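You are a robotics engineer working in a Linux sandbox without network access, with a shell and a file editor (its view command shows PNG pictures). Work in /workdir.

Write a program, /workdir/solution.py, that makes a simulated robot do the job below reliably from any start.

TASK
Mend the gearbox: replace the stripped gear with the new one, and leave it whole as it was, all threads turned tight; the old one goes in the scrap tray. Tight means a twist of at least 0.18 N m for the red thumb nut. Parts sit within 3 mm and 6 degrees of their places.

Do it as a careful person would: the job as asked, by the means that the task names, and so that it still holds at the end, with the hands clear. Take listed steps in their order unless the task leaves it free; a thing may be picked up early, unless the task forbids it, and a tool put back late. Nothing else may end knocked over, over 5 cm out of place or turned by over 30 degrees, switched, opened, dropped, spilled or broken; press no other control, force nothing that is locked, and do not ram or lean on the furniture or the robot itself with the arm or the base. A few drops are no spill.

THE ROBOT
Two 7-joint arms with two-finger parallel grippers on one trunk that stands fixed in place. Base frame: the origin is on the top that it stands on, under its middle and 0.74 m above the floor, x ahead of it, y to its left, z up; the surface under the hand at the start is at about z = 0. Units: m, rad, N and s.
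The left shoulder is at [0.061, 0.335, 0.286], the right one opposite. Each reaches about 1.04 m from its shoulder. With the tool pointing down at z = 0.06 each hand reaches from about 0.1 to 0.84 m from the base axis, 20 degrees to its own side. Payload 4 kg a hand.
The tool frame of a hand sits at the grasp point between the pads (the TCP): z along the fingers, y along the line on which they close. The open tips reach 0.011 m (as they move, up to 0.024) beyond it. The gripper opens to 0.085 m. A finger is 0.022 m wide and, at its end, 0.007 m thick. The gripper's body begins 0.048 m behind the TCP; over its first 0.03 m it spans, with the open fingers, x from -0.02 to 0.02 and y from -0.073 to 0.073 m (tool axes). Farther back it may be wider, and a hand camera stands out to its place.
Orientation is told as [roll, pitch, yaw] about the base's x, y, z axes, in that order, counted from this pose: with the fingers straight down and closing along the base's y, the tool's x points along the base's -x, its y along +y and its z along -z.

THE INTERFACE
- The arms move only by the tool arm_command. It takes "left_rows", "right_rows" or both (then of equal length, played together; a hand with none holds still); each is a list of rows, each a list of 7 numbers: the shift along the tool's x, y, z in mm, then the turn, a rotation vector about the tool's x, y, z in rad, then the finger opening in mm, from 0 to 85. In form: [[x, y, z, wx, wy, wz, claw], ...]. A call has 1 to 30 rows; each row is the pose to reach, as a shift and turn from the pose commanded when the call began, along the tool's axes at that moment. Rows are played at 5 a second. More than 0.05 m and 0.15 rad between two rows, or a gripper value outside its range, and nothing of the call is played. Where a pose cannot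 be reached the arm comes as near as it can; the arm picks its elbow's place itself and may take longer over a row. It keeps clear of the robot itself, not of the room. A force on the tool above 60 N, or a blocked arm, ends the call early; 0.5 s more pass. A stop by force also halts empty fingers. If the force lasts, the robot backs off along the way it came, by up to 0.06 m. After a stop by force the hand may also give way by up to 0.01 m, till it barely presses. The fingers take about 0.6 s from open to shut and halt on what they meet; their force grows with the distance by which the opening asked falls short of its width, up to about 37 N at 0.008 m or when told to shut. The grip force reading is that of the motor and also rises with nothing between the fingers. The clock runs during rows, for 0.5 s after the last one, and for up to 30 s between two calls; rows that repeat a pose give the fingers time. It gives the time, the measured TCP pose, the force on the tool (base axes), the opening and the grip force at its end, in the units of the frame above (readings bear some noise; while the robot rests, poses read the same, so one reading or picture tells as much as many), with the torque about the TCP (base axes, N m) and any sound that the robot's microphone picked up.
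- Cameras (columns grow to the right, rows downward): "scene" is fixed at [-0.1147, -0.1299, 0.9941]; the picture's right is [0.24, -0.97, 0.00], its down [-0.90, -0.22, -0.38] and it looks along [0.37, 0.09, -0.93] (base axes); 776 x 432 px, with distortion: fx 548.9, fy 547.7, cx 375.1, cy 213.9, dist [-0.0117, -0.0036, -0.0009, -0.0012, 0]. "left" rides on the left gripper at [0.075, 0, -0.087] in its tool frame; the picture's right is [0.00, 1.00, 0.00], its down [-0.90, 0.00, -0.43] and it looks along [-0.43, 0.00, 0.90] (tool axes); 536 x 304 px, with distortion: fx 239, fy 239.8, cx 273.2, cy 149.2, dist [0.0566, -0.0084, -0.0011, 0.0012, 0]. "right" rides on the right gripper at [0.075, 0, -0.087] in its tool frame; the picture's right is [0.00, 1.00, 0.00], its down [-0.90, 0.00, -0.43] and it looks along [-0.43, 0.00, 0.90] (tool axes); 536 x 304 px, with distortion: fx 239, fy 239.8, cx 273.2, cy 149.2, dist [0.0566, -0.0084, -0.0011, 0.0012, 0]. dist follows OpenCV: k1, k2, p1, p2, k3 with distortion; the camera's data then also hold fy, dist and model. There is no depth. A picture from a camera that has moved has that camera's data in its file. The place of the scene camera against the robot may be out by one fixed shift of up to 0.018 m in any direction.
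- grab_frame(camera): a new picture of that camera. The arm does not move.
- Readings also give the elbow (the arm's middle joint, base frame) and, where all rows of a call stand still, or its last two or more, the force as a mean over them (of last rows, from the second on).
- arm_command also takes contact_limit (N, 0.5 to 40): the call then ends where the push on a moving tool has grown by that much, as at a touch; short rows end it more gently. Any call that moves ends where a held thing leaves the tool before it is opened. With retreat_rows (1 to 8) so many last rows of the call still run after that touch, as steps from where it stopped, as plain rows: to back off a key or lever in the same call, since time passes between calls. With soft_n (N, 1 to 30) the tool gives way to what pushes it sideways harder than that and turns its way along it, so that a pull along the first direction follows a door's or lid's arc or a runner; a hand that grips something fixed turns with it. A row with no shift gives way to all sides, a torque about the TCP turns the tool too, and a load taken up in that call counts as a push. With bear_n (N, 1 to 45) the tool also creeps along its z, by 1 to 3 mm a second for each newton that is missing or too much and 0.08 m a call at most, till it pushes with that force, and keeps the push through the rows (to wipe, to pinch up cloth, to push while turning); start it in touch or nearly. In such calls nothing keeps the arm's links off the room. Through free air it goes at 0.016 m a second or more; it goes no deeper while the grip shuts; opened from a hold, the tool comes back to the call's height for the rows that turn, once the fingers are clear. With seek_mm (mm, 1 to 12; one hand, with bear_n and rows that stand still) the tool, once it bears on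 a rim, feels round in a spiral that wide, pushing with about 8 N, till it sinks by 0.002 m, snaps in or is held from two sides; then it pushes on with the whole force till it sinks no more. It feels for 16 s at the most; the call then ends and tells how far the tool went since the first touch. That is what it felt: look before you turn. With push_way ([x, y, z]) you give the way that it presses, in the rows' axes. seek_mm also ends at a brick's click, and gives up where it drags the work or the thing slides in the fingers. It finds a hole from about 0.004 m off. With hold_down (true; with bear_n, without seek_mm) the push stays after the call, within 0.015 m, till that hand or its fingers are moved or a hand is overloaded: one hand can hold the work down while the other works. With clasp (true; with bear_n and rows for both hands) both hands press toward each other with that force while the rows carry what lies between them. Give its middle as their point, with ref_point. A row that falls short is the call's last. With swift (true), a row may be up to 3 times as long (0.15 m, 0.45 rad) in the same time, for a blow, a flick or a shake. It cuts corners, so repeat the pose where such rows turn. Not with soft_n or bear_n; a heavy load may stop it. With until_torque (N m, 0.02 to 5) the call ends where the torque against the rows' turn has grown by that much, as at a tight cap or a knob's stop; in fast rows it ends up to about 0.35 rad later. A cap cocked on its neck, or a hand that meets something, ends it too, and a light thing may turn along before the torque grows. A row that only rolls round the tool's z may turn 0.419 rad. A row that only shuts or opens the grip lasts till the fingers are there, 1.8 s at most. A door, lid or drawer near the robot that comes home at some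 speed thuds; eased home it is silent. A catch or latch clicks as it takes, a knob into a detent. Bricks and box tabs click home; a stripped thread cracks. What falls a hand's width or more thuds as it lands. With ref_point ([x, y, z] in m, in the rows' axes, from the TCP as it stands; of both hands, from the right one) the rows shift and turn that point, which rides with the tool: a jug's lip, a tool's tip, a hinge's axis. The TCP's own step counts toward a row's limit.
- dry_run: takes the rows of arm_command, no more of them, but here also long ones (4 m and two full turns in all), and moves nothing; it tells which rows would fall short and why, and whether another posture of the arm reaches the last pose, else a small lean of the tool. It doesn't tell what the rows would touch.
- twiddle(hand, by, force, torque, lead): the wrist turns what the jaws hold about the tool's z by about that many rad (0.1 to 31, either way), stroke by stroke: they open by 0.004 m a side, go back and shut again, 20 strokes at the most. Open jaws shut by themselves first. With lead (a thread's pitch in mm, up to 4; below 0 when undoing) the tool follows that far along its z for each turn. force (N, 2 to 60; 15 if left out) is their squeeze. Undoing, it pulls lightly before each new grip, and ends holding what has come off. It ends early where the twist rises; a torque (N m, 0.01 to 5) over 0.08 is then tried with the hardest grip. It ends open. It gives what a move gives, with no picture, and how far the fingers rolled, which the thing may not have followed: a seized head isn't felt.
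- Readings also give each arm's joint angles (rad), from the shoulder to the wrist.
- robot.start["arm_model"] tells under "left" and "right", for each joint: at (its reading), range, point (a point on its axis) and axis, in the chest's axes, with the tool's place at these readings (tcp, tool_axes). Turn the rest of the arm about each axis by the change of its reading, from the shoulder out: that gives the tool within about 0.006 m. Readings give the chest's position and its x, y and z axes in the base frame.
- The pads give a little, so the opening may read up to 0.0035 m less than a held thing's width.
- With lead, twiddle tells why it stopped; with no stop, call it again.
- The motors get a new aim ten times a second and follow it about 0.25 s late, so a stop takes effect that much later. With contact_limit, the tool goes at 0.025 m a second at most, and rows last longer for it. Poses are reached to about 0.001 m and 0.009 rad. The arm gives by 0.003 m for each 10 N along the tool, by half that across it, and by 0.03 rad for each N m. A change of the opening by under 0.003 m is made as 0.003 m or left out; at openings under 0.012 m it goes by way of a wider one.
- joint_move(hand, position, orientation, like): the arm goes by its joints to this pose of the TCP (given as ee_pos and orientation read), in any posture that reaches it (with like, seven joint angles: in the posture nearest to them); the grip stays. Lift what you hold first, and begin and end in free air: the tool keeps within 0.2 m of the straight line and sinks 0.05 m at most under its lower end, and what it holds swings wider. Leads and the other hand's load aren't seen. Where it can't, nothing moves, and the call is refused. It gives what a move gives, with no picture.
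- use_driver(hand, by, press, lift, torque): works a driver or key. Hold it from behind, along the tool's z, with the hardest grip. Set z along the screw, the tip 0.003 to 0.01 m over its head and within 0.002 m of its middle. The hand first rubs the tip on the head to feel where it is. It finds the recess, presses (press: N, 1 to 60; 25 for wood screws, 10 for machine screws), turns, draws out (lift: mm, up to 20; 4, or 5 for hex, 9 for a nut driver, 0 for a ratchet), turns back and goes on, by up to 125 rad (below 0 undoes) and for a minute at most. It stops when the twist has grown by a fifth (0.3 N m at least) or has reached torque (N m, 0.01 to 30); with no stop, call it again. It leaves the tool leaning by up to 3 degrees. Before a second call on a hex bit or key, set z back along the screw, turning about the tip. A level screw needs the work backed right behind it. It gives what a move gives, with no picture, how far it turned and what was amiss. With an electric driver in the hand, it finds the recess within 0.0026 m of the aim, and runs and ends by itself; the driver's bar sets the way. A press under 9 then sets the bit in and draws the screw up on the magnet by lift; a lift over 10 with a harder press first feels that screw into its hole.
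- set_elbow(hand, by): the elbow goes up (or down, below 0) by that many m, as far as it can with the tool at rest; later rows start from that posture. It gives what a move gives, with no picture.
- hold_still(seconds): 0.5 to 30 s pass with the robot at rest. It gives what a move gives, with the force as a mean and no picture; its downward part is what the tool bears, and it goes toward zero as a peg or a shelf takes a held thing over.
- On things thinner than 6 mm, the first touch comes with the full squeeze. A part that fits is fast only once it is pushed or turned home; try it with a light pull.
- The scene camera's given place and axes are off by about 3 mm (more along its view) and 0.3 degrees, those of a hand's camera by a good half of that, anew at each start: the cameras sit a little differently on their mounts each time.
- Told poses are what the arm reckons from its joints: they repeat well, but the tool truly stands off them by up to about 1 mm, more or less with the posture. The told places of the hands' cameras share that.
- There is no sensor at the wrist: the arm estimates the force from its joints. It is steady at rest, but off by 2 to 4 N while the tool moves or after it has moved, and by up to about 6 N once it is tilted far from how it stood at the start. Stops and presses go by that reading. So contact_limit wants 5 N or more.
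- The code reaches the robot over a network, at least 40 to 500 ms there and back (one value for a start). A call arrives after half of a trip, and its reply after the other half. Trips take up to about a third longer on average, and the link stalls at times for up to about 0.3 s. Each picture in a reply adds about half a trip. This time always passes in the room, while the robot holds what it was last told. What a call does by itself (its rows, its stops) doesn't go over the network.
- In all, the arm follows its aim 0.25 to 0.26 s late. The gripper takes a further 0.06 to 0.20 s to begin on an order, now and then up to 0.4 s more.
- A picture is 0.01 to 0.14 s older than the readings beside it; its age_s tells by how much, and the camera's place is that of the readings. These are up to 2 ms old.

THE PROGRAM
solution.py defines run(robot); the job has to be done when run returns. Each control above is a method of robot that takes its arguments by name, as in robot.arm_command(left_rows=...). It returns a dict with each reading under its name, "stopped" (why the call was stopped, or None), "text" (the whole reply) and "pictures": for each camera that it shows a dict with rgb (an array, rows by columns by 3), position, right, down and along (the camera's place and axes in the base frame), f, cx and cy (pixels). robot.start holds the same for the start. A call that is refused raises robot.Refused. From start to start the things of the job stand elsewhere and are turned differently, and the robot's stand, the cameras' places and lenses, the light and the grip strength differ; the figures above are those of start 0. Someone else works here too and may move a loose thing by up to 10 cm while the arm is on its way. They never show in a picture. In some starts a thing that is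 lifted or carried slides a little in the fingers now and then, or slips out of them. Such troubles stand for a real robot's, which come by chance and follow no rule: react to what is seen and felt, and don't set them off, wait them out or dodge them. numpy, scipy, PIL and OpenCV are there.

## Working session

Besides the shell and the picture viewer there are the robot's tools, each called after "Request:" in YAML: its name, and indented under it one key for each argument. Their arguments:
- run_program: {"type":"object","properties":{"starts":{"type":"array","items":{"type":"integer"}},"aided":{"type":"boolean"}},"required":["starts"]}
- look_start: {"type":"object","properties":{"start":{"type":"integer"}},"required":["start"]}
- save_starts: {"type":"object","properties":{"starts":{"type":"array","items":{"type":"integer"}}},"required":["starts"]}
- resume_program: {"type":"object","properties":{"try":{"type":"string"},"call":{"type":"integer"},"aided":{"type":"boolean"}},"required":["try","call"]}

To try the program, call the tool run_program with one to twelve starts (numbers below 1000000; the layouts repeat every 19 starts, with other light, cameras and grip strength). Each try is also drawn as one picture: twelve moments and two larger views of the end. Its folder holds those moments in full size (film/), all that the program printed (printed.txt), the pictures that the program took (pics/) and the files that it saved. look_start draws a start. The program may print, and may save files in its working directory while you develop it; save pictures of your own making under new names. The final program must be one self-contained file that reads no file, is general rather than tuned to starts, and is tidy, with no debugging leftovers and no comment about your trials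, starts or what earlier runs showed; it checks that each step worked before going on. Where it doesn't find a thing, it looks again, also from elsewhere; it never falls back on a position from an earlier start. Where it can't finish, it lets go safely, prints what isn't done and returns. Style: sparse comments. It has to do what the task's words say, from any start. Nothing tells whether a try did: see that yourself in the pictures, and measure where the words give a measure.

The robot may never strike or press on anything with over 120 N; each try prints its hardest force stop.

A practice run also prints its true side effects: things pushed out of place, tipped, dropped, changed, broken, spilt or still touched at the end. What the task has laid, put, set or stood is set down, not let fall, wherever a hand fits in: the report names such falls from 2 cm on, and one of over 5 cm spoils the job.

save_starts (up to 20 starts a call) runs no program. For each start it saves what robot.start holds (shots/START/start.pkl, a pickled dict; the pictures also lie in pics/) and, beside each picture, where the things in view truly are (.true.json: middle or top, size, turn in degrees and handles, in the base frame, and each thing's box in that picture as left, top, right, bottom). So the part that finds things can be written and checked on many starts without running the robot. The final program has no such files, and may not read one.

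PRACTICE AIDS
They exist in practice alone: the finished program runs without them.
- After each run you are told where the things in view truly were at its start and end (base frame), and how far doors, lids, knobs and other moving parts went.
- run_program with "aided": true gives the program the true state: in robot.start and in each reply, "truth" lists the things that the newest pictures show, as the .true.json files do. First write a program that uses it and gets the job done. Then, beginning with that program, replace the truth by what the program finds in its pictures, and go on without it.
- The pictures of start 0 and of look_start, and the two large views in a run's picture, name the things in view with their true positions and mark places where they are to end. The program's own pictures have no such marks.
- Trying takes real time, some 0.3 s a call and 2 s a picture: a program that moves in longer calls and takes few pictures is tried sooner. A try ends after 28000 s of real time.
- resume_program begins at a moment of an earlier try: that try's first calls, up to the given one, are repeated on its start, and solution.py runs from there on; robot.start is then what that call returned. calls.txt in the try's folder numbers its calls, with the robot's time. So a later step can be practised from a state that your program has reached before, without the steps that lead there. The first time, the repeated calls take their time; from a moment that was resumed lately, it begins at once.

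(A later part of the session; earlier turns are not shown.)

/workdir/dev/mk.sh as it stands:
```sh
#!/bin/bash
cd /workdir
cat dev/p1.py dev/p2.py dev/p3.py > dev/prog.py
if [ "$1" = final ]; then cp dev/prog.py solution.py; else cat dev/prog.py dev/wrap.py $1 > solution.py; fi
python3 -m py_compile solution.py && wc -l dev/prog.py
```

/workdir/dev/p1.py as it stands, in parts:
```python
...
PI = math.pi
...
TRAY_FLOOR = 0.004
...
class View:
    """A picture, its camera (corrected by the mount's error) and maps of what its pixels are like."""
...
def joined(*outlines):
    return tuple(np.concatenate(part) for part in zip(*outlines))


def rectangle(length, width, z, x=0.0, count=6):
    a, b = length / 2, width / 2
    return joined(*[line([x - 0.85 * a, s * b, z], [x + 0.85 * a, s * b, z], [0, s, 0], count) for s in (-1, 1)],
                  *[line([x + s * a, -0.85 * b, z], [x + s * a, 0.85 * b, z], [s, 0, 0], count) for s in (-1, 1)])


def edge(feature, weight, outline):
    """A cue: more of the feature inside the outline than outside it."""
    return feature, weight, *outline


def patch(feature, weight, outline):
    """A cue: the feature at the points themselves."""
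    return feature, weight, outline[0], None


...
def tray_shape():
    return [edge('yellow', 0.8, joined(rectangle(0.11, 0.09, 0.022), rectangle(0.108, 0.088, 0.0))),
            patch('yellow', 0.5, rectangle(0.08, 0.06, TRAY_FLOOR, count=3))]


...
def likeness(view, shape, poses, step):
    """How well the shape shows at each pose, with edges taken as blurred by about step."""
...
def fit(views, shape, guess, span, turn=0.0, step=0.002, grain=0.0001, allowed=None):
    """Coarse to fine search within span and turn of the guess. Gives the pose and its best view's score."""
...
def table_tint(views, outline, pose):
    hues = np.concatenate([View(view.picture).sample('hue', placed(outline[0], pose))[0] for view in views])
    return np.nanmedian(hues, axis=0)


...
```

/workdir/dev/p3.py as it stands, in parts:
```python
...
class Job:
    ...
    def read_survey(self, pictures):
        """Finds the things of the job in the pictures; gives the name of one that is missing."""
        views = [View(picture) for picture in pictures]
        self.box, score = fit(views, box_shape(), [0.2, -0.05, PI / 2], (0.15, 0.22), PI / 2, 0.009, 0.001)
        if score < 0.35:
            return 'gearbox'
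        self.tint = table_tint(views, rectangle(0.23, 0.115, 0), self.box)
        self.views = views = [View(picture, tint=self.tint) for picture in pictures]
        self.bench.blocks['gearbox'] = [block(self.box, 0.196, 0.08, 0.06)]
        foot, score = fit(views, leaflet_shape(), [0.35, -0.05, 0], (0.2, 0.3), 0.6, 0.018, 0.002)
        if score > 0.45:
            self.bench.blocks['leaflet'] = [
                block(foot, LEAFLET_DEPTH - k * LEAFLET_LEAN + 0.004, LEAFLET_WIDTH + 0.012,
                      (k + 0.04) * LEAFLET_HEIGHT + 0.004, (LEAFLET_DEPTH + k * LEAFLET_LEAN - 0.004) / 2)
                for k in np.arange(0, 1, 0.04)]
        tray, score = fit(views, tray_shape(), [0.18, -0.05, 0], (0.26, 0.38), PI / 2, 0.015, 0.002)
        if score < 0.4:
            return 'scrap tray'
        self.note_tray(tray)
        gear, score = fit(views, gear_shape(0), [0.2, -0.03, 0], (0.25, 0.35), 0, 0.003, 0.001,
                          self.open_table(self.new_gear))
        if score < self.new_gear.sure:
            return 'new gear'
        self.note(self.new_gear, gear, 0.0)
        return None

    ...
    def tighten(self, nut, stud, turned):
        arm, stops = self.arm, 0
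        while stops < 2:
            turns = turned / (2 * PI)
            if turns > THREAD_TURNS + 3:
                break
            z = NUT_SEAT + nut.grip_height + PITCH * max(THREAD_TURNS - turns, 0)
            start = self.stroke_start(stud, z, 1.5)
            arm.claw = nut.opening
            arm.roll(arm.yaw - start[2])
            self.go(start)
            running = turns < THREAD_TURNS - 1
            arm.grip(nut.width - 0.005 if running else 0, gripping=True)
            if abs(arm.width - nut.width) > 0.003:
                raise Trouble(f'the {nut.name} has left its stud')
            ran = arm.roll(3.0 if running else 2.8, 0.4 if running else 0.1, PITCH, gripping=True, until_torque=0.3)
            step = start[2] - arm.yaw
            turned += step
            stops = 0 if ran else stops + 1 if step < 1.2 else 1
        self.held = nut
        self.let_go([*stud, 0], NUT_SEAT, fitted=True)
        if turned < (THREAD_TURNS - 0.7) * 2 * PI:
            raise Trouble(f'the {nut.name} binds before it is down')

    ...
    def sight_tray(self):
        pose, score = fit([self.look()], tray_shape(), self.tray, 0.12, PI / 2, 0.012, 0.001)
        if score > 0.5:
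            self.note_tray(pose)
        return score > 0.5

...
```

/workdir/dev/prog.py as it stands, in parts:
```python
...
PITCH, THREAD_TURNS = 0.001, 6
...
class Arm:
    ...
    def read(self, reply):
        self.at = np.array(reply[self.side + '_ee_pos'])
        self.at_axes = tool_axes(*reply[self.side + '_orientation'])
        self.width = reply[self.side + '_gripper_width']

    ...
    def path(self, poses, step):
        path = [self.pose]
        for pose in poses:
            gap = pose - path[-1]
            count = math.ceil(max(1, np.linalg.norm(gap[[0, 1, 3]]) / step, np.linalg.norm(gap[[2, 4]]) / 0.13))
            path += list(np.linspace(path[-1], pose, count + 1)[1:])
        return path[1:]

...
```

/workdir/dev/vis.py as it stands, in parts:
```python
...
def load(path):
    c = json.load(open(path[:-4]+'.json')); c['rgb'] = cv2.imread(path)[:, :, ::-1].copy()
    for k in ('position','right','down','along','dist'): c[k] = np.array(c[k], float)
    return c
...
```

View /workdir/pics/t.png

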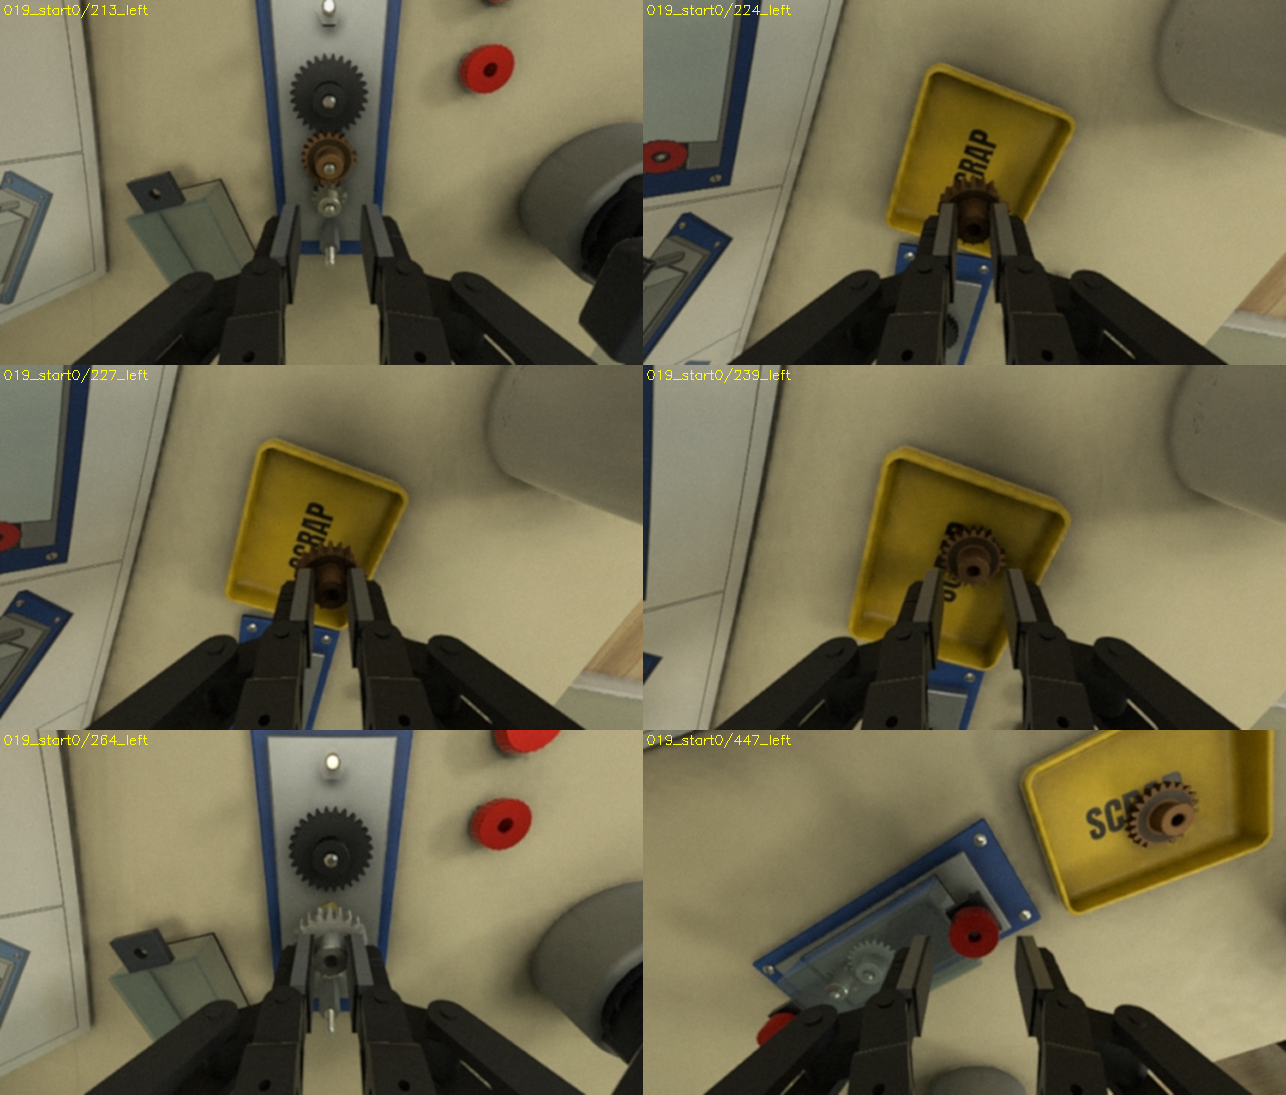

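```bash
cd /workdir && cat dev/vis.py | head -30; sed -n 1,25p dev/t5.py
```

```text
import json, numpy as np, cv2
def load(path):
    c = json.load(open(path[:-4]+'.json')); c['rgb'] = cv2.imread(path)[:, :, ::-1].copy()
    for k in ('position','right','down','along','dist'): c[k] = np.array(c[k], float)
    return c
def KR(c):
    return np.array([[c['f'],0,c['cx']],[0,c['fy'],c['cy']],[0,0,1]]), np.array([c['right'],c['down'],c['along']])
def ray(c, uv):
    K,R = KR(c); n = cv2.undistortPoints(np.array(uv,float).reshape(-1,1,2),K,c['dist']).reshape(-1,2)
    d = np.c_[n,np.ones(len(n))] @ R
    return d/np.linalg.norm(d,axis=1)[:,None]
def onz(c, uv, z):
    d = ray(c,uv); return c['position'] + d*((z-c['position'][2])/d[:,2])[:,None]
def proj(c, P):
    K,R = KR(c); X = (np.array(P,float).reshape(-1,3)-c['position']) @ R.T
    return cv2.projectPoints(X,np.zeros(3),np.zeros(3),K,c['dist'])[0].reshape(-1,2)
def tri(obs):
    A=np.zeros((3,3)); b=np.zeros(3)
    for c,uv in obs:
        d=ray(c,uv)[0]; M=np.eye(3)-np.outer(d,d); A+=M; b+=M@c['position']
    return np.linalg.solve(A,b)
def rect(c, x0,x1,y0,y1,z,res):
    xs=np.arange(x1,x0,-res); ys=np.arange(y1,y0,-res)
    X,Y=np.meshgrid(xs,ys,indexing='ij')
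    uv=proj(c,np.c_[X.ravel(),Y.ravel(),np.full(X.size,z)]).astype(np.float32).reshape(*X.shape,2)
    return cv2.remap(c['rgb'],uv[...,0],uv[...,1],cv2.INTER_CUBIC)
import sys,glob,pickle,time; sys.path.insert(0,'dev')
from vis import load
from p1 import *
np.set_printoptions(suppress=True,precision=1,linewidth=200)
def L(r,n): return load(glob.glob(f'runs/{r:03d}_start0/pics/{n:03d}_left.png')[0])
tint=table_tint([View(L(7,72))],rectangle(0.23,0.115,0),[0.19,-0.045,PI/2])
def show(tag,r,n,shape,g,span,turn=0,step=0.002):
    t=time.time(); p,s=fit([View(L(r,n),tint=tint)],shape,g,span,turn,step); print(tag,r,n,(p-g)*[1000,1000,57.3],'%.2f %.1fs'%(s,time.time()-t))
for n in (88,90): show('cover',8,n,cover_shape(0),[0.272,-0.03,PI/2],0.02,0.3,0.003)
show('cover',8,94,cover_shape(0),[0.272,-0.03,PI/2],0.02,0.3,0.003)
for n in (72,74): show('cover on',7,n,cover_shape(COVER_SEAT),[0.19,-0.045,PI/2],0.02,0.3,0.003)
show('cover held',7,78,cover_shape(COVER_SEAT+0.05),[0.19,-0.045,PI/2],0.01,0.1,0.003)
show('cover held',10,178,cover_shape(COVER_SEAT+0.043),[0.19,-0.045,PI/2],0.01,0.1,0.003)
show('gear',8,117,gear_shape(0),[0.112,0.124,0],0.02)
show('gear',8,119,gear_shape(0),[0.112,0.124,0],0.02)
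show('gear',9,146,gear_shape(0),[0.221,0.105,0],0.02)
show('gear gripped',9,149,gear_shape(0),[0.221,0.105,0],0.006)
bore=lambda z:[edge('dark',1,circle(0.003,z+GEAR_HEIGHT,count=16))]
show('bore gripped',9,149,bore(0),[0.221,0.105,0],0.006,0,0.001)
show('bore held',9,153,bore(0.11-0.0355),[0.19,-0.034,0],0.006,0,0.001)
show('bore held',9,156,bore(0.08-0.0355),[0.19,-0.034,0],0.006,0,0.001)
old=lambda z:[edge('brown',1,circle(0.0165,z+0.007)),patch('brown',0.5,circle(0.0115,z+0.008))]
for n in (92,94,96): show('old',8,n,old(GEAR_SEAT),[0.19,-0.034,0],0.02)
show('old tray',8,107,old(TRAY_FLOOR),[0.188,-0.221,0],0.04)
show('bore tray',8,107,bore(TRAY_FLOOR),[0.188,-0.221,0],0.04)
```

```bash
cd /workdir && cat > dev/t6.py <<'E'
import sys,glob,pickle,time; sys.path.insert(0,'dev')
from vis import load
from p1 import *
np.set_printoptions(suppress=True,precision=1,linewidth=200)
def L(n): return load(f'runs/019_start0/pics/{n:03d}_left.png')
tint=table_tint([View(L(10)),View(L(12))],rectangle(0.23,0.115,0),[0.19,-0.045,PI/2])
m=np.array([-0.7183,  1.2555, -2.1556,  0.8001,  1.123 , -1.6768])/1000
g=np.array([0.188,-0.22,np.radians(-98)])
for n in (15,224,227,230,233,239,447):
    v=View(L(n),m,tint)
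    for st in (0.008,0.005):
        t=time.time(); p,s=fit([v],tray_shape(),g+[0.013,-0.021,0.4],0.12,PI/2,st,0.002); print(n,st,(p-g)*[1000,1000,57.3],'%.2f %.1fs'%(s,time.time()-t))
    print([ (l,w,round(float(likeness(v,[edge('yellow',1,rectangle(l,w,0.022))],g[None],0.0015)[0]),2)) for l,w in ((0.106,0.086),(0.11,0.09),(0.114,0.094),(0.118,0.098))])
im=np.concatenate([View(L(n),m,tint).yellow for n in (224,239)],axis=1); cv2.imwrite('pics/t.png',im*255)
E
python3 dev/t6.py
```

```text
15 0.008 [ 1.4 -0.6  0.1] 1.01 0.5s
15 0.005 [ 1.3 -1.   0.1] 0.99 1.5s
[(0.106, 0.086, 0.52), (0.11, 0.09, 0.83), (0.114, 0.094, 0.44), (0.118, 0.098, 0.07)]
224 0.008 [ 0.6 -0.6  0.9] 0.71 0.5s
224 0.005 [ 1.3 -1.   1.5] 0.80 1.6s
[(0.106, 0.086, 0.23), (0.11, 0.09, 0.67), (0.114, 0.094, 0.36), (0.118, 0.098, 0.0)]
227 0.008 [ 0.6 -0.6  0.9] 0.68 0.4s
227 0.005 [-0.3 -1.   0.1] 0.77 1.5s
[(0.106, 0.086, 0.21), (0.11, 0.09, 0.66), (0.114, 0.094, 0.33), (0.118, 0.098, 0.03)]
230 0.008 [-11.   -9.4  90.6] 0.71 0.4s
230 0.005 [ 1.3 -1.   0.1] 0.80 1.6s
[(0.106, 0.086, 0.21), (0.11, 0.09, 0.73), (0.114, 0.094, 0.29), (0.118, 0.098, 0.0)]
233 0.008 [ 0.6 -0.6  0.9] 0.66 0.3s
233 0.005 [-0.3 -1.   0.1] 0.79 1.7s
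[(0.106, 0.086, 0.22), (0.11, 0.09, 0.62), (0.114, 0.094, 0.3), (0.118, 0.098, 0.06)]
239 0.008 [ 0.6 -0.6  0.9] 0.74 0.4s
239 0.005 [-0.3 -1.   0.1] 0.83 1.4s
[(0.106, 0.086, 0.21), (0.11, 0.09, 0.53), (0.114, 0.094, 0.25), (0.118, 0.098, 0.13)]
447 0.008 [ 0.6 -0.6  0.1] 0.75 0.5s
447 0.005 [ 1.3 -1.   1.5] 0.80 1.6s
[(0.106, 0.086, 0.22), (0.11, 0.09, 0.67), (0.114, 0.094, 0.28), (0.118, 0.098, 0.0)][ WARN:0@14.852] global loadsave.cpp:1063 imwrite_ Unsupported depth image for selected encoder is fallbacked to CV_8U.
```

View /workdir/pics/t.png

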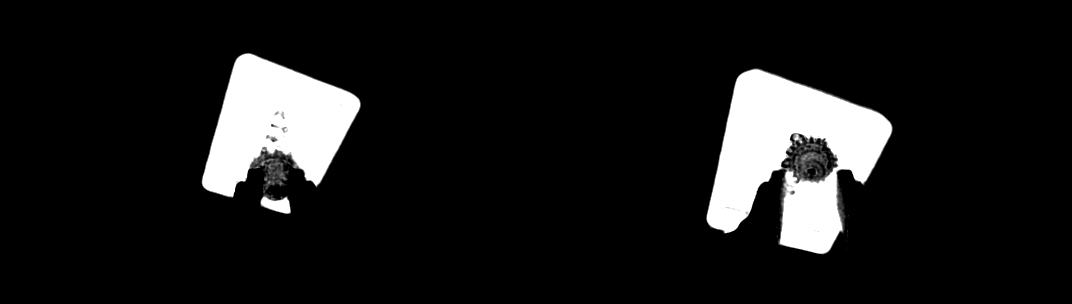

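```bash
cd /workdir && python3 - <<'E'
p='dev/p1.py'; s=open(p).read()
s=s.replace('''    return [edge('yellow', 0.8, joined(rectangle(0.11, 0.09, 0.022), rectangle(0.108, 0.088, 0.0))),
            patch('yellow', 0.5, rectangle(0.08, 0.06, TRAY_FLOOR, count=3))]''','''    return [edge('yellow', 0.6, rectangle(0.11, 0.09, 0.022, count=8)),
            patch('yellow', -0.8, rectangle(0.128, 0.108, 0.016)),
            patch('yellow', 0.5, rectangle(0.08, 0.06, 0.016, count=3))]''')
open(p,'w').write(s)
E
sed -i 's/for st in (0.008,0.005)/for st in (0.012,0.007)/; /print(\[ (l,w/d; /^im=/d' dev/t6.py; python3 dev/t6.py; cat dev/t4.py | head -40; ls runs/016_start0 runs/016_start0/pics
```

```text
15 0.012 [ 1.   0.3 -0.4] 1.02 0.2s
15 0.007 [1.3 0.  0.3] 1.03 0.7s
224 0.012 [ 1.  -1.   0.6] 0.84 0.1s
224 0.007 [ 0.6 -1.6  0.3] 0.77 0.7s
227 0.012 [-0.3 -1.   0.6] 0.80 0.1s
227 0.007 [ 0.6 -1.6  0.3] 0.77 0.6s
230 0.012 [ 1.  -1.   0.6] 0.85 0.1s
230 0.007 [ 0.6 -0.8  0.3] 0.80 0.5s
233 0.012 [-0.3 -2.3  0.6] 0.79 0.1s
233 0.007 [ 0.6 -1.6  0.3] 0.74 0.6s
239 0.012 [-0.3 -2.3  0.6] 0.87 0.1s
239 0.007 [ 0.6 -1.6  0.3] 0.77 0.5s
447 0.012 [1.  0.3 0.6] 0.84 0.1s
447 0.007 [1.3 0.  0.9] 0.79 0.6s
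import sys,glob,pickle,time; sys.path.insert(0,'dev')
from vis import load
from p1 import *
import p1
np.set_printoptions(suppress=True,precision=2,linewidth=200)
def lin(s):
    x=s.rgb[...,0]-1.3*s.rgb[...,1]; return np.clip(x/ (0.5*np.exp(np.median(s.light))),0,1.5).astype(np.float32)
def sq(s):
    x=s.rgb[...,0]-1.3*s.rgb[...,1]; return np.sqrt(np.clip(x/ (0.6*np.exp(np.median(s.light))),0,3)).astype(np.float32)
def chroma(s): return np.clip((s.rgb[..., 0] - 1.4 * s.rgb[..., 1]) / s.rgb[..., 0] / 0.55, 0, 1)
def mid(s): return np.clip((s.rgb[..., 0] - 1.3 * s.rgb[..., 1]) / (s.rgb[..., 0]+40) / 0.45, 0, 1)
D=[]
for d in sorted(glob.glob('runs/01[67]_*')):
    T,touch=pickle.load(open(d+'/T.pkl','rb')); P=[load(f) for f in sorted(glob.glob(d+'/pics/*left.png'))[1:]]; D.append((d,T,touch,P))
for f in (0,0.3,0.6,1.2):
  for R in (0.0129,):
    shape=[edge('red', 1.6, joined(circle(R, 0.058, count=28), circle(R, 0.043, count=28))),edge("red",-f,circle(0.0034,0.058,count=16))]
    E=[];TT=[];RR=[];SC=[]
    for d,T,touch,P in D:
        c=np.array(T['gearbox cover']['centre'][:2]); N=np.array([c+[0,0.068],c-[0,0.068]])
        S=[]
        for i,k in [(3,0),(3,1),(4,1),(5,1),(6,0),(7,0),(8,0)]:
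            p,s=fit([View(P[i])],shape,[*N[k],0],0.008); S.append((P[i],k,p[:2])); SC.append(s)
        m,nuts,r=calibrate(S,N); RR.append(r[:14]*0.3)
        TT+=[ (np.array(p[:2])-nuts[0])@heading(y+PI/2)*1000 for y,p in touch]
        for i,(y,_) in zip((9,10,11),touch):
            e=(fit([View(P[i],m)],shape,[*N[0],0],0.008)[0][:2]-nuts[0])*1000; E.append([e@heading(y),e@heading(y+PI/2)])
    print(f,R,'held mean',np.mean(E,0),'sd',np.std(E,0),'touch sd %.2f res %.2f'%(np.std(TT),np.std(RR)),'minscore %.2f'%min(SC))ls: cannot access 'runs/016_start0': No such file or directory
ls: cannot access 'runs/016_start0/pics': No such file or directory
```

```bash
cd /workdir && python3 - <<'E'
p='dev/p3.py'; s=open(p).read()
s=s.replace("self.tray, 0.12, PI / 2, 0.012, 0.001)","self.tray, 0.12, PI / 2, 0.008, 0.001)")
s=s.replace("(0.26, 0.38), PI / 2, 0.015, 0.002)","(0.26, 0.38), PI / 2, 0.012, 0.002)")
s=s.replace("while stops < 2:","while stops < 3:")
s=s.replace("PITCH, gripping=True, until_torque=0.3)","PITCH, gripping=True,\n                           until_torque=0.35 if turns < THREAD_TURNS + 0.5 else 0.26)")
open(p,'w').write(s)
E
dev/mk.sh; cat > dev/s.sh <<'E'
#!/bin/bash
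# short view of a run's log
grep -v "cmd {" $1/log.txt | grep -v "comes_up -> False\|put_down\|travel" | sed "s/np.float64//g; s/\[('new gea.*//" | cut -c1-${2:-170}
E
chmod +x dev/s.sh
```

```text
1052 dev/prog.py
```

Request:
run_program:
  starts: [1,3,5,7,8,14]
  aided: true

```text
start 1: the program ran to its end; ended at 787 s after 402 calls; force stops 0; side effects: none; picture: runs/020_start1/film.png
truly, at the start (base frame, m): steel pinion middle [0.19, -0.057, 0.024], turned -77.0 degrees; drive gear middle [0.19, -0.122, 0.024], turned -84.0 degrees; new gear middle [0.088, -0.241, 0.01], turned 110.0 degrees; gearbox cover middle [0.19, -0.095, 0.028], turned -90.0 degrees; red thumb nut middle [0.19, -0.027, 0.05], turned -90.0 degrees; red thumb nut middle [0.19, -0.163, 0.05], turned -90.0 degrees; stripped gear middle [0.19, -0.084, 0.024], turned -90.0 degrees; scrap tray top [0.197, -0.302, 0.004], turned -82.0 degrees; leaflet middle [0.524, -0.705, 0.133], turned -90.0 degrees; leaflet middle [0.438, -0.198, 0.133], turned -83.0 degrees; red card box lid flap middle [0.362, -0.705, 0.002], turned to 0.0 degrees (shut 90.0, open 0.0); red card box left lid wing middle [0.292, -0.608, 0.002], turned to 0.0 degrees (shut 90.0, open 0.0); red card box lid middle [0.29, -0.705, 0.002], turned to -0.0 degrees (shut 90.0, open 0.0); red card box left back ear middle [0.212, -0.598, 0.002], turned to 0.0 degrees (shut 90.0, open 0.0); red card box right lid wing middle [0.292, -0.802, 0.002], turned to 0.0 degrees (shut 90.0, open 0.0); red card box back wall middle [0.213, -0.705, 0.002], turned to -0.0 degrees (shut 90.0, open 0.0)
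truly, at the end (base frame, m): steel pinion middle [0.19, -0.057, 0.024], turned -89.0 degrees; drive gear middle [0.19, -0.122, 0.024], turned -90.0 degrees; new gear middle [0.19, -0.085, 0.024], turned -13.0 degrees; gearbox cover middle [0.19, -0.095, 0.027], turned -90.0 degrees; red thumb nut middle [0.19, -0.027, 0.05], turned -57.0 degrees; red thumb nut middle [0.19, -0.163, 0.05], turned -78.0 degrees; stripped gear middle [0.198, -0.302, 0.014], turned -78.0 degrees; scrap tray top [0.197, -0.302, 0.004], turned -82.0 degrees; red card box back wall middle [0.213, -0.705, 0.002], turned to -0.0 degrees (shut 90.0, open 0.0); red card box lid middle [0.29, -0.705, 0.002], turned to -0.0 degrees (shut 90.0, open 0.0); red card box middle [0.131, -0.705, 0.002], turned -90.0 degrees; red card box left back ear middle [0.212, -0.598, 0.002], turned to 0.0 degrees (shut 90.0, open 0.0); red card box right back ear middle [0.212, -0.812, 0.002], turned to 0.0 degrees (shut 90.0, open 0.0); red card box left lid wing middle [0.292, -0.608, 0.002], turned to 0.0 degrees (shut 90.0, open 0.0); red card box right lid wing middle [0.292, -0.802, 0.002], turned to 0.0 degrees (shut 90.0, open 0.0); leaflet middle [0.438, -0.198, 0.133], turned -83.0 degrees
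truly, parts that move: red card box lid flap turns from 90 (shut) to 0 (open) degrees: 0 at the start, 0 to 0 on the way, 0 at the end; red card box left lid wing turns from 90 (shut) to 0 (open) degrees: 0 at the start, 0 to 0 on the way, 0 at the end; red card box lid turns from 90 (shut) to 0 (open) degrees: -0 at the start, -0 to -0 on the way, -0 at the end; red card box left back ear turns from 90 (shut) to 0 (open) degrees: 0 at the start, 0 to 0 on the way, 0 at the end; red card box right lid wing turns from 90 (shut) to 0 (open) degrees: 0 at the start, 0 to 0 on the way, 0 at the end; red card box back wall turns from 90 (shut) to 0 (open) degrees: -0 at the start, -0 to -0 on the way, -0 at the end; red card box right back ear turns from 90 (shut) to 0 (open) degrees: 0 at the start, 0 to 0 on the way, 0 at the end; red card box left side turns from 90 (shut) to 0 (open) degrees: 0 at the start, 0 to 0 on the way, 0 at the end
The gearbox is mended.
elbow y max 0.343 cpu 27

start 3: the program ran to its end; ended at 746 s after 391 calls; force stops 0; side effects: none; picture: runs/020_start3/film.png
truly, at the start (base frame, m): steel pinion middle [0.14, -0.007, 0.024], turned -77.0 degrees; drive gear middle [0.14, -0.072, 0.024], turned -84.0 degrees; new gear middle [0.226, -0.08, 0.01], turned -94.0 degrees; gearbox cover middle [0.14, -0.045, 0.028], turned -90.0 degrees; red thumb nut middle [0.14, 0.023, 0.05], turned -90.0 degrees; red thumb nut middle [0.14, -0.113, 0.05], turned -90.0 degrees; stripped gear middle [0.14, -0.034, 0.024], turned -90.0 degrees; scrap tray top [0.022, -0.186, 0.004], turned -124.0 degrees; leaflet middle [0.474, -0.655, 0.133], turned -90.0 degrees; leaflet middle [0.388, -0.049, 0.133], turned -83.0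 degrees; red card box lid flap middle [0.312, -0.655, 0.002], turned to 0.0 degrees (shut 90.0, open 0.0); red card box left lid wing middle [0.242, -0.558, 0.002], turned to 0.0 degrees (shut 90.0, open 0.0); red card box lid middle [0.24, -0.655, 0.002], turned to -0.0 degrees (shut 90.0, open 0.0)
truly, at the end (base frame, m): steel pinion middle [0.14, -0.007, 0.024], turned -79.0 degrees; drive gear middle [0.14, -0.072, 0.024], turned -84.0 degrees; new gear middle [0.14, -0.034, 0.024], turned -86.0 degrees; gearbox cover middle [0.14, -0.045, 0.027], turned -90.0 degrees; red thumb nut middle [0.14, 0.023, 0.05], turned -67.0 degrees; red thumb nut middle [0.14, -0.113, 0.05], turned -75.0 degrees; stripped gear middle [0.027, -0.189, 0.014], turned -167.0 degrees; scrap tray top [0.022, -0.186, 0.004], turned -124.0 degrees; leaflet middle [0.388, -0.049, 0.133], turned -83.0 degrees; red card box lid middle [0.24, -0.655, 0.002], turned to -0.0 degrees (shut 90.0, open 0.0); red card box right lid wing middle [0.242, -0.752, 0.002], turned to 0.0 degrees (shut 90.0, open 0.0); leaflet middle [0.474, -0.655, 0.133], turned -90.0 degrees; red card box back wall middle [0.163, -0.655, 0.002], turned to -0.0 degrees (shut 90.0, open 0.0); red card box right back ear middle [0.162, -0.762, 0.002], turned to 0.0 degrees (shut 90.0, open 0.0); red card box lid flap middle [0.312, -0.655, 0.002], turned to 0.0 degrees (shut 90.0, open 0.0); red card box left lid wing middle [0.242, -0.558, 0.002], turned to 0.0 degrees (shut 90.0, open 0.0)
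truly, parts that move: red card box lid flap turns from 90 (shut) to 0 (open) degrees: 0 at the start, 0 to 0 on the way, 0 at the end; red card box left lid wing turns from 90 (shut) to 0 (open) degrees: 0 at the start, 0 to 0 on the way, 0 at the end; red card box lid turns from 90 (shut) to 0 (open) degrees: -0 at the start, -0 to -0 on the way, -0 at the end; red card box right back ear turns from 90 (shut) to 0 (open) degrees: 0 at the start, 0 to 0 on the way, 0 at the end; red card box right side turns from 90 (shut) to 0 (open) degrees: 0 at the start, 0 to 0 on the way, 0 at the end; red card box left side turns from 90 (shut) to 0 (open) degrees: 0 at the start, 0 to 0 on the way, 0 at the end; red card box left front ear turns from 90 (shut) to 0 (open) degrees: -0 at the start, -0 to -0 on the way, -0 at the end; red card box right lid wing turns from 90 (shut) to 0 (open) degrees: 0 at the start, 0 to 0 on the way, 0 at the end
The gearbox is mended.
elbow y max 0.3421 cpu 24

start 5: the program ran to its end; ended at 837 s after 391 calls; force stops 0; side effects: none; picture: runs/020_start5/film.png
truly, at the start (base frame, m): steel pinion middle [0.14, -0.007, 0.024], turned -77.0 degrees; drive gear middle [0.14, -0.072, 0.024], turned -84.0 degrees; new gear middle [0.221, 0.017, 0.01], turned 75.0 degrees; gearbox cover middle [0.14, -0.045, 0.028], turned -90.0 degrees; red thumb nut middle [0.14, 0.023, 0.05], turned -90.0 degrees; red thumb nut middle [0.14, -0.113, 0.05], turned -90.0 degrees; stripped gear middle [0.14, -0.034, 0.024], turned -90.0 degrees; scrap tray top [0.038, -0.167, 0.004], turned -80.0 degrees; leaflet middle [0.406, -0.157, 0.133], turned -86.0 degrees; gear pack middle [0.157, -0.44, 0.01], turned 7.0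 degrees
truly, at the end (base frame, m): steel pinion middle [0.14, -0.007, 0.024], turned -78.0 degrees; drive gear middle [0.14, -0.072, 0.024], turned -85.0 degrees; new gear middle [0.14, -0.035, 0.024], turned 76.0 degrees; gearbox cover middle [0.141, -0.045, 0.027], turned -90.0 degrees; red thumb nut middle [0.14, 0.023, 0.05], turned -55.0 degrees; red thumb nut middle [0.14, -0.113, 0.05], turned -71.0 degrees; stripped gear middle [0.044, -0.169, 0.014], turned -117.0 degrees; scrap tray top [0.038, -0.167, 0.004], turned -80.0 degrees; leaflet middle [0.406, -0.157, 0.133], turned -86.0 degrees; red card box lid middle [0.24, -0.655, 0.002], turned to -0.0 degrees (shut 90.0, open 0.0); red card box right lid wing middle [0.242, -0.752, 0.002], turned to 0.0 degrees (shut 90.0, open 0.0); leaflet middle [0.474, -0.655, 0.133], turned -90.0 degrees; red card box back wall middle [0.163, -0.655, 0.002], turned to -0.0 degrees (shut 90.0, open 0.0); red card box right back ear middle [0.162, -0.762, 0.002], turned to 0.0 degrees (shut 90.0, open 0.0); red card box lid flap middle [0.312, -0.655, 0.002], turned to 0.0 degrees (shut 90.0, open 0.0); red card box left lid wing middle [0.242, -0.558, 0.002], turned to 0.0 degrees (shut 90.0, open 0.0)
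truly, parts that move: red card box lid turns from 90 (shut) to 0 (open) degrees: -0 at the start, -0 to -0 on the way, -0 at the end; red card box lid flap turns from 90 (shut) to 0 (open) degrees: 0 at the start, 0 to 0 on the way, 0 at the end; red card box left lid wing turns from 90 (shut) to 0 (open) degrees: 0 at the start, 0 to 0 on the way, 0 at the end; red card box right lid wing turns from 90 (shut) to 0 (open) degrees: 0 at the start, 0 to 0 on the way, 0 at the end; red card box back wall turns from 90 (shut) to 0 (open) degrees: -0 at the start, -0 to -0 on the way, -0 at the end; red card box right back ear turns from 90 (shut) to 0 (open) degrees: 0 at the start, 0 to 0 on the way, 0 at the end
The gearbox is mended.
elbow y max 0.341 cpu 26

start 7: the program ran to its end; ended at 953 s after 457 calls; force stops 0; side effects: none; picture: runs/020_start7/film.png
truly, at the start (base frame, m): steel pinion middle [0.14, -0.007, 0.024], turned -77.0 degrees; drive gear middle [0.14, -0.072, 0.024], turned -84.0 degrees; new gear middle [0.107, 0.109, 0.01], turned 15.0 degrees; gearbox cover middle [0.14, -0.045, 0.028], turned -90.0 degrees; red thumb nut middle [0.14, 0.023, 0.05], turned -90.0 degrees; red thumb nut middle [0.14, -0.113, 0.05], turned -90.0 degrees; stripped gear middle [0.14, -0.034, 0.024], turned -90.0 degrees; scrap tray top [0.029, -0.182, 0.004], turned -103.0 degrees; leaflet middle [0.32, 0.057, 0.133], turned -80.0 degrees
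truly, at the end (base frame, m): steel pinion middle [0.14, -0.007, 0.024], turned -76.0 degrees; drive gear middle [0.14, -0.072, 0.024], turned -82.0 degrees; new gear middle [0.14, -0.034, 0.024], turned 37.0 degrees; gearbox cover middle [0.139, -0.046, 0.027], turned -90.0 degrees; red thumb nut middle [0.14, 0.023, 0.05], turned -68.0 degrees; red thumb nut middle [0.14, -0.113, 0.05], turned -83.0 degrees; stripped gear middle [0.029, -0.184, 0.014], turned -161.0 degrees; scrap tray top [0.029, -0.182, 0.004], turned -103.0 degrees; leaflet middle [0.32, 0.057, 0.133], turned -80.0 degrees; red card box lid middle [0.24, -0.655, 0.002], turned to -0.0 degrees (shut 90.0, open 0.0); red card box right lid wing middle [0.242, -0.752, 0.002], turned to 0.0 degrees (shut 90.0, open 0.0); leaflet middle [0.474, -0.655, 0.133], turned -90.0 degrees; red card box back wall middle [0.163, -0.655, 0.002], turned to -0.0 degrees (shut 90.0, open 0.0); red card box right back ear middle [0.162, -0.762, 0.002], turned to 0.0 degrees (shut 90.0, open 0.0); red card box lid flap middle [0.312, -0.655, 0.002], turned to 0.0 degrees (shut 90.0, open 0.0); red card box left lid wing middle [0.242, -0.558, 0.002], turned to 0.0 degrees (shut 90.0, open 0.0)
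truly, parts that move: red card box lid turns from 90 (shut) to 0 (open) degrees: -0 at the start, -0 to -0 on the way, -0 at the end; red card box lid flap turns from 90 (shut) to 0 (open) degrees: 0 at the start, 0 to 0 on the way, 0 at the end; red card box left lid wing turns from 90 (shut) to 0 (open) degrees: 0 at the start, 0 to 0 on the way, 0 at the end; red card box right lid wing turns from 90 (shut) to 0 (open) degrees: 0 at the start, 0 to 0 on the way, 0 at the end; red card box back wall turns from 90 (shut) to 0 (open) degrees: -0 at the start, -0 to -0 on the way, -0 at the end; red card box right back ear turns from 90 (shut) to 0 (open) degrees: 0 at the start, 0 to 0 on the way, 0 at the end
the cover does not go on; trying again
The gearbox is mended.
elbow y max 0.3409 cpu 30

start 8: the program ran to its end; ended at 900 s after 418 calls; force stops 0; side effects: none; picture: runs/020_start8/film.png
truly, at the start (base frame, m): steel pinion middle [0.14, -0.007, 0.024], turned -77.0 degrees; drive gear middle [0.14, -0.072, 0.024], turned -84.0 degrees; gearbox cover middle [0.14, -0.045, 0.028], turned -90.0 degrees; red thumb nut middle [0.14, 0.023, 0.05], turned -90.0 degrees; red thumb nut middle [0.14, -0.113, 0.05], turned -90.0 degrees; stripped gear middle [0.14, -0.034, 0.024], turned -90.0 degrees; leaflet middle [0.377, -0.104, 0.133], turned -94.0 degrees
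truly, at the end (base frame, m): steel pinion middle [0.14, -0.007, 0.024], turned -73.0 degrees; drive gear middle [0.14, -0.073, 0.024], turned -81.0 degrees; new gear middle [0.14, -0.035, 0.024], turned -112.0 degrees; gearbox cover middle [0.139, -0.045, 0.027], turned -90.0 degrees; red thumb nut middle [0.14, 0.023, 0.05], turned -51.0 degrees; red thumb nut middle [0.14, -0.113, 0.05], turned -48.0 degrees; stripped gear middle [0.157, -0.219, 0.014], turned -113.0 degrees; scrap tray top [0.156, -0.22, 0.004], turned 179.0 degrees; leaflet middle [0.377, -0.104, 0.133], turned -94.0 degrees; red card box lid middle [0.24, -0.655, 0.002], turned to -0.0 degrees (shut 90.0, open 0.0); red card box right lid wing middle [0.242, -0.752, 0.002], turned to 0.0 degrees (shut 90.0, open 0.0); leaflet middle [0.474, -0.655, 0.133], turned -90.0 degrees; red card box back wall middle [0.163, -0.655, 0.002], turned to -0.0 degrees (shut 90.0, open 0.0); red card box right back ear middle [0.162, -0.762, 0.002], turned to 0.0 degrees (shut 90.0, open 0.0); red card box lid flap middle [0.312, -0.655, 0.002], turned to 0.0 degrees (shut 90.0, open 0.0); red card box left lid wing middle [0.242, -0.558, 0.002], turned to 0.0 degrees (shut 90.0, open 0.0)
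truly, parts that move: red card box lid turns from 90 (shut) to 0 (open) degrees: -0 at the start, -0 to -0 on the way, -0 at the end; red card box right lid wing turns from 90 (shut) to 0 (open) degrees: 0 at the start, 0 to 0 on the way, 0 at the end; red card box back wall turns from 90 (shut) to 0 (open) degrees: -0 at the start, -0 to -0 on the way, -0 at the end; red card box right back ear turns from 90 (shut) to 0 (open) degrees: 0 at the start, 0 to 0 on the way, 0 at the end; red card box lid flap turns from 90 (shut) to 0 (open) degrees: 0 at the start, 0 to 0 on the way, 0 at the end; red card box left lid wing turns from 90 (shut) to 0 (open) degrees: 0 at the start, 0 to 0 on the way, 0 at the end
the second nut slipped out; trying again
The gearbox is mended.
elbow y max 0.3471 cpu 32

start 14: the program ran to its end; ended at 785 s after 399 calls; force stops 0; side effects: none; picture: runs/020_start14/film.png
truly, at the start (base frame, m): drive gear middle [0.19, -0.122, 0.024], turned -84.0 degrees; gearbox cover middle [0.19, -0.095, 0.028], turned -90.0 degrees; red thumb nut middle [0.19, -0.027, 0.05], turned -90.0 degrees; red thumb nut middle [0.19, -0.163, 0.05], turned -90.0 degrees; scrap tray top [0.211, -0.278, 0.004], turned 32.0 degrees; leaflet middle [0.524, -0.705, 0.133], turned -90.0 degrees; leaflet middle [0.423, -0.183, 0.133], turned -86.0 degrees; red card box lid flap middle [0.362, -0.705, 0.002], turned to 0.0 degrees (shut 90.0, open 0.0); red card box left lid wing middle [0.292, -0.608, 0.002], turned to 0.0 degrees (shut 90.0, open 0.0); red card box lid middle [0.29, -0.705, 0.002], turned to -0.0 degrees (shut 90.0, open 0.0); red card box left back ear middle [0.212, -0.598, 0.002], turned to 0.0 degrees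 (shut 90.0, open 0.0); red card box back wall middle [0.213, -0.705, 0.002], turned to -0.0 degrees (shut 90.0, open 0.0); red card box right lid wing middle [0.292, -0.802, 0.002], turned to 0.0 degrees (shut 90.0, open 0.0); red card box left side middle [0.131, -0.598, 0.002], turned to 0.0 degrees (shut 90.0, open 0.0)
truly, at the end (base frame, m): steel pinion middle [0.19, -0.057, 0.024], turned -77.0 degrees; drive gear middle [0.19, -0.122, 0.024], turned -84.0 degrees; new gear middle [0.19, -0.084, 0.024], turned 56.0 degrees; gearbox cover middle [0.191, -0.096, 0.027], turned -90.0 degrees; red thumb nut middle [0.19, -0.027, 0.05], turned -67.0 degrees; red thumb nut middle [0.19, -0.163, 0.05], turned -66.0 degrees; stripped gear middle [0.209, -0.28, 0.014], turned -76.0 degrees; scrap tray top [0.211, -0.278, 0.004], turned 32.0 degrees; red card box back wall middle [0.213, -0.705, 0.002], turned to -0.0 degrees (shut 90.0, open 0.0); leaflet middle [0.423, -0.183, 0.133], turned -86.0 degrees; red card box lid middle [0.29, -0.705, 0.002], turned to -0.0 degrees (shut 90.0, open 0.0); red card box middle [0.131, -0.705, 0.002], turned -90.0 degrees; red card box left back ear middle [0.212, -0.598, 0.002], turned to 0.0 degrees (shut 90.0, open 0.0); red card box right back ear middle [0.212, -0.812, 0.002], turned to 0.0 degrees (shut 90.0, open 0.0); red card box left lid wing middle [0.292, -0.608, 0.002], turned to 0.0 degrees (shut 90.0, open 0.0); red card box right lid wing middle [0.292, -0.802, 0.002], turned to 0.0 degrees (shut 90.0, open 0.0)
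truly, parts that move: red card box lid flap turns from 90 (shut) to 0 (open) degrees: 0 at the start, 0 to 0 on the way, 0 at the end; red card box left lid wing turns from 90 (shut) to 0 (open) degrees: 0 at the start, 0 to 0 on the way, 0 at the end; red card box lid turns from 90 (shut) to 0 (open) degrees: -0 at the start, -0 to -0 on the way, -0 at the end; red card box left back ear turns from 90 (shut) to 0 (open) degrees: 0 at the start, 0 to 0 on the way, 0 at the end; red card box back wall turns from 90 (shut) to 0 (open) degrees: -0 at the start, -0 to -0 on the way, -0 at the end; red card box right lid wing turns from 90 (shut) to 0 (open) degrees: 0 at the start, 0 to 0 on the way, 0 at the end; red card box left side turns from 90 (shut) to 0 (open) degrees: 0 at the start, 0 to 0 on the way, 0 at the end; red card box right back ear turns from 90 (shut) to 0 (open) degrees: 0 at the start, 0 to 0 on the way, 0 at the end
The gearbox is mended.
elbow y max 0.3459 cpu 49
```

```bash
cd /workdir; grep -n "recover" runs/020_start7/log.txt | cut -c1-80; L=$(grep -n "recover" runs/020_start7/log.txt | head -1 | cut -d: -f1); sed -n "$((L-18)),$((L+12))p" runs/020_start7/log.txt | sed "s/np.float64//g; s/stopped in row/STOP/" | cut -c1-200; echo; L=$(grep -n "recover" runs/020_start8/log.txt | head -1 | cut -d: -f1); sed -n "$((L-14)),$((L+10))p" runs/020_start8/log.txt | sed "s/np.float64//g; s/stopped in row/STOP/" | cut -c1-220
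```

```text
99:[252 522] recover cover -> None  cpu 1.2
[224 456] slide_on [ 0.1399 -0.0344  2.071   0.0495  0.    ] 0.011 -> None  cpu 0.0
[227 459] let_go [(0.13978397193396228), (-0.03427951618803861), 0] 0.014 -> None [('new gea', [0.14, -0.034, 0.024], 37.0, 0), ('gearbox', [0.176, -0.205, 0.016], -15.0, 0), ('red thu', [0.16, 0.08, 
[229 465] travel [ 0.175  -0.205   2.8798  0.0755  0.    ] top 0.086 elbow [0.027, 0.0101, 0.557]
[230 465]   fit dark z 0.0310 [ 0.1798 -0.2065  2.8779] score 0.71 moved [ 4.8 -1.5] [('gearbox', [3.8, -1.5], 0.016, -15.0, 0)]
[232 468]   cmd {'contact_limit': 10} [0.1799, -0.2062, 0.0308] 2.881 f [-1.0, -1.4, 0.6] tz -0.09 w 0.07 
[233 470] pick cover None -> None (array([ 0.1801, -0.2065,  2.8798,  0.0307,  0.    ]), 0.0551) cpu 2.2
[237 480] travel [ 0.1398 -0.0448  1.571   0.0925  0.    ] top 0.099 elbow [0.0651, 0.1259, 0.6538]
[238 480]   fit dark z 0.0924 [ 0.1399 -0.0388  1.573 ] score 0.47 moved [0.3 5.5] [('new gea', [-0.1, -4.8], 0.024, 37.0, 0), ('gearbox', [0.9, 0.2], 0.072, -90.0, 1)]
[239 481] hold_over [ 0.1398 -0.0448  1.571 ] 0.012 0.044 -> [ 0.1398 -0.0503  1.571   0.0425  0.    ] [ 0.0055  0.     -0.0305] cpu 0.5
[240 485]   cmd {'contact_limit': 8} [0.1398, -0.0503, 0.048] 1.576 f [-0.2, -1.6, -0.9] tz -0.07 w 0.0547 STOP 16 (left hand): the force on the tool changed by as much as was asked; the commanded pos
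[241 487]   cmd {'contact_limit': 8} [0.1394, -0.0499, 0.0477] 1.569 f [1.1, -1.2, 0.4] tz -0.01 w 0.0547 STOP 2 (left hand): the force on the tool changed by as much as was asked; the commanded pose 
[242 504]   cmd {'bear_n': 8, 'seek_mm': 3} [0.14, -0.0498, 0.0465] 1.56 f [-0.4, -1.4, 5.4] tz 0.05 w 0.0547 the left tool went since the first touch: [0.0, 0.0006, -0.0008]
[244 506] free_place cover [ 0.0055  0.     -0.0305] -0.006999999999999999 -> [ 0.175  -0.205   2.8798]  cpu 0.7
[247 516] travel [ 0.1803 -0.2064  2.8798  0.0425 -0.007 ] top 0.099 elbow [0.0391, -0.0019, 0.5439]
[248 518]   cmd {'contact_limit': 6} [0.1802, -0.2065, 0.0364] 2.876 f [-1.8, -1.7, 1.0] tz 0.03 w 0.0547 STOP 4 (left hand): the force on the tool changed by as much as was asked; the commanded pose 
[249 519]   cmd {'contact_limit': 6} [0.1803, -0.2069, 0.0364] 2.876 f [-0.8, -1.2, 0.2] tz -0.03 w 0.0547 STOP 3 (left hand): the force on the tool changed by as much as was asked; the commanded pose
[252 522] let_go [ 0.175  -0.205   2.8798] 0.0 -> None [('new gea', [0.14, -0.034, 0.024], 37.0, 0), ('gearbox', [0.175, -0.205, 0.016], -15.0, 0), ('red thu', [0.16, 0.08, 0.008], -105.0, 0), ('red t
[252 522] put_down [ 0.175  -0.205   2.8798] 0.0 -> None  cpu 0.6
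[252 522] recover cover -> None  cpu 1.2
[254 524] travel [ 0.175  -0.205   2.8798  0.0755  0.    ] top 0.075 elbow [0.035, 0.0131, 0.561]
[255 524]   fit dark z 0.0310 [ 0.1793 -0.2066  2.8761] score 0.74 moved [ 4.3 -1.6] [('gearbox', [4.3, -1.6], 0.016, -15.0, 0)]
[257 528]   cmd {'contact_limit': 10} [0.1794, -0.206, 0.0301] 2.875 f [0.0, -1.4, 0.3] tz -0.05 w 0.07 
[258 530] pick cover None -> None (array([ 0.1793, -0.2064,  2.8754,  0.0304,  0.    ]), 0.0547) cpu 0.9
[262 540] travel [ 0.1398 -0.0448  1.571   0.0925  0.    ] top 0.099 elbow [0.073, 0.129, 0.6549]
[263 540]   fit dark z 0.0923 [ 0.1393 -0.0405  1.578 ] score 0.88 moved [-0.1  4.4] [('new gea', [-0.7, -6.5], 0.024, 37.0, 0), ('gearbox', [-0.7, 0.5], 0.077, -90.0, 0)]
[264 541] hold_over [ 0.1398 -0.0448  1.571 ] 0.012 0.044 -> [ 0.1398 -0.0492  1.571   0.0425  0.    ] [ 0.0044  0.     -0.0305] cpu 0.6
[265 546]   cmd {'contact_limit': 8} [0.1398, -0.0497, 0.0424] 1.567 f [0.5, -2.1, -1.0] tz -0.13 w 0.0547 STOP 16 (left hand): the force on the tool changed by as much as was asked; the commanded pos
[265 546] slide_on [ 0.1398 -0.0492  1.571   0.0425  0.    ] 0.002 -> None  cpu 0.0
[268 548] let_go [ 0.1398 -0.0448  1.571 ] 0.012 -> None [('new gea', [0.14, -0.034, 0.024], 37.0, 0), ('gearbox', [0.139, -0.046, 0.028], -90.0, 0), ('red thu', [0.16, 0.08, 0.008], -105.0, 0), ('red
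[271 556] travel [0.16   0.08   1.6845 0.0728 0.    ] top 0.110 elbow [0.0988, 0.175, 0.675]
[272 556]   fit red z 0.0150 [0.1598 0.0799 1.5708] score 0.72 moved [-0.2 -0.1] [('red thu', [-0.2, -0.1], 0.008, -105.0, 0)]

[94 212] let_go [ 0.22   -0.04    2.0944] 0.0 -> None [('gearbox', [0.14, -0.045, 0.028], -90.0, 0), ('red thu', [0.22, -0.039, 0.008], -79.0, 0), ('red thu', [0.14, -0.113, 0.05], -90.0, 0), ('strippe', [0.14, -0.034, 0
[94 212] put_down [ 0.22   -0.04    2.0944] 0.0 -> None  cpu 0.4
[96 223] travel [ 0.1397 -0.1131  0.0469  0.0928  0.    ] top 0.093 elbow [0.156, 0.104, 0.6279]
[97 225]   cmd {'contact_limit': 10} [0.14, -0.1128, 0.071] 0.051 f [0.7, 0.7, 0.5] tz 0.23 w 0.0383 
[133 310] comes_up -> False  cpu 0.0
[139 322] comes_up -> False  cpu 0.0
[145 334] comes_up -> False  cpu 0.0
[151 346] comes_up -> False  cpu 0.0
[156 357] comes_up -> True  cpu 0.0
[156 357] unscrew second nut [ 0.1397 -0.1131] -> None  cpu 0.8
[158 359] free_place second nut [ 0.      0.     -0.0278] 0.0 -> [ 0.22   -0.085   1.8326]  cpu 0.4
[159 363]   cmd {} [0.2157, -0.0927, 0.0487] 1.96 f [1.7, -0.4, 0.9] tz 0.16 w 0.0 STOP 13 (left hand): the held thing left the tool; the commanded pose is now the measured one
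[166 373]   fit red z 0.0150 [ 0.206 -0.092  0.   ] score 1.86 moved [  6. -62.] [('red thu', [0.0, 2.0], 0.008, -74.0, 0)]
[166 373] search second nut -> None  cpu 2.3
[166 373] recover second nut -> None  cpu 2.3
[169 383] travel [ 0.206  -0.092   2.9403  0.0728  0.    ] top 0.330 elbow [0.021, 0.0468, 0.5951]
[170 383]   fit red z 0.0150 [ 0.2056 -0.0939  0.    ] score 0.82 moved [-0.4 -1.9] [('red thu', [-0.4, 0.1], 0.008, -74.0, 0)]
[172 387]   cmd {'contact_limit': 10} [0.2056, -0.0937, 0.0281] 2.939 f [0.9, 1.9, 0.7] tz 0.1 w 0.0381 
[173 388] pick second nut -> None (array([ 0.2057, -0.0939,  2.9403,  0.028 ,  0.    ]), 0.0259) cpu 0.9
[175 390] free_place second nut [ 0.      0.     -0.0278] 0.0 -> [ 0.22   -0.085   1.8326]  cpu 0.4
[176 394] travel [ 0.22   -0.085   1.8326  0.0398  0.    ] top 0.040 elbow [0.09, 0.0531, 0.601]
[177 396]   cmd {'contact_limit': 6} [0.221, -0.0854, 0.0282] 1.834 f [1.6, 1.9, -0.5] tz 0.23 w 0.0259 STOP 6 (left hand): the force on the tool changed by as much as was asked; the commanded pose now lies on the row's 
[180 399] let_go [ 0.22   -0.085   1.8326] 0.0 -> None [('gearbox', [0.14, -0.045, 0.028], -90.0, 0), ('red thu', [0.22, -0.039, 0.008], -79.0, 0), ('red thu', [0.22, -0.086, 0.008], -137.0, 0), ('strippe', [0.14, -0.034
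[180 399] put_down [ 0.22   -0.085   1.8326] 0.0 -> None  cpu 0.4
[182 406] travel [ 0.1397 -0.0631  1.5719  0.0875  0.    ] top 0.087 elbow [0.0492, 0.11, 0.6441]
```

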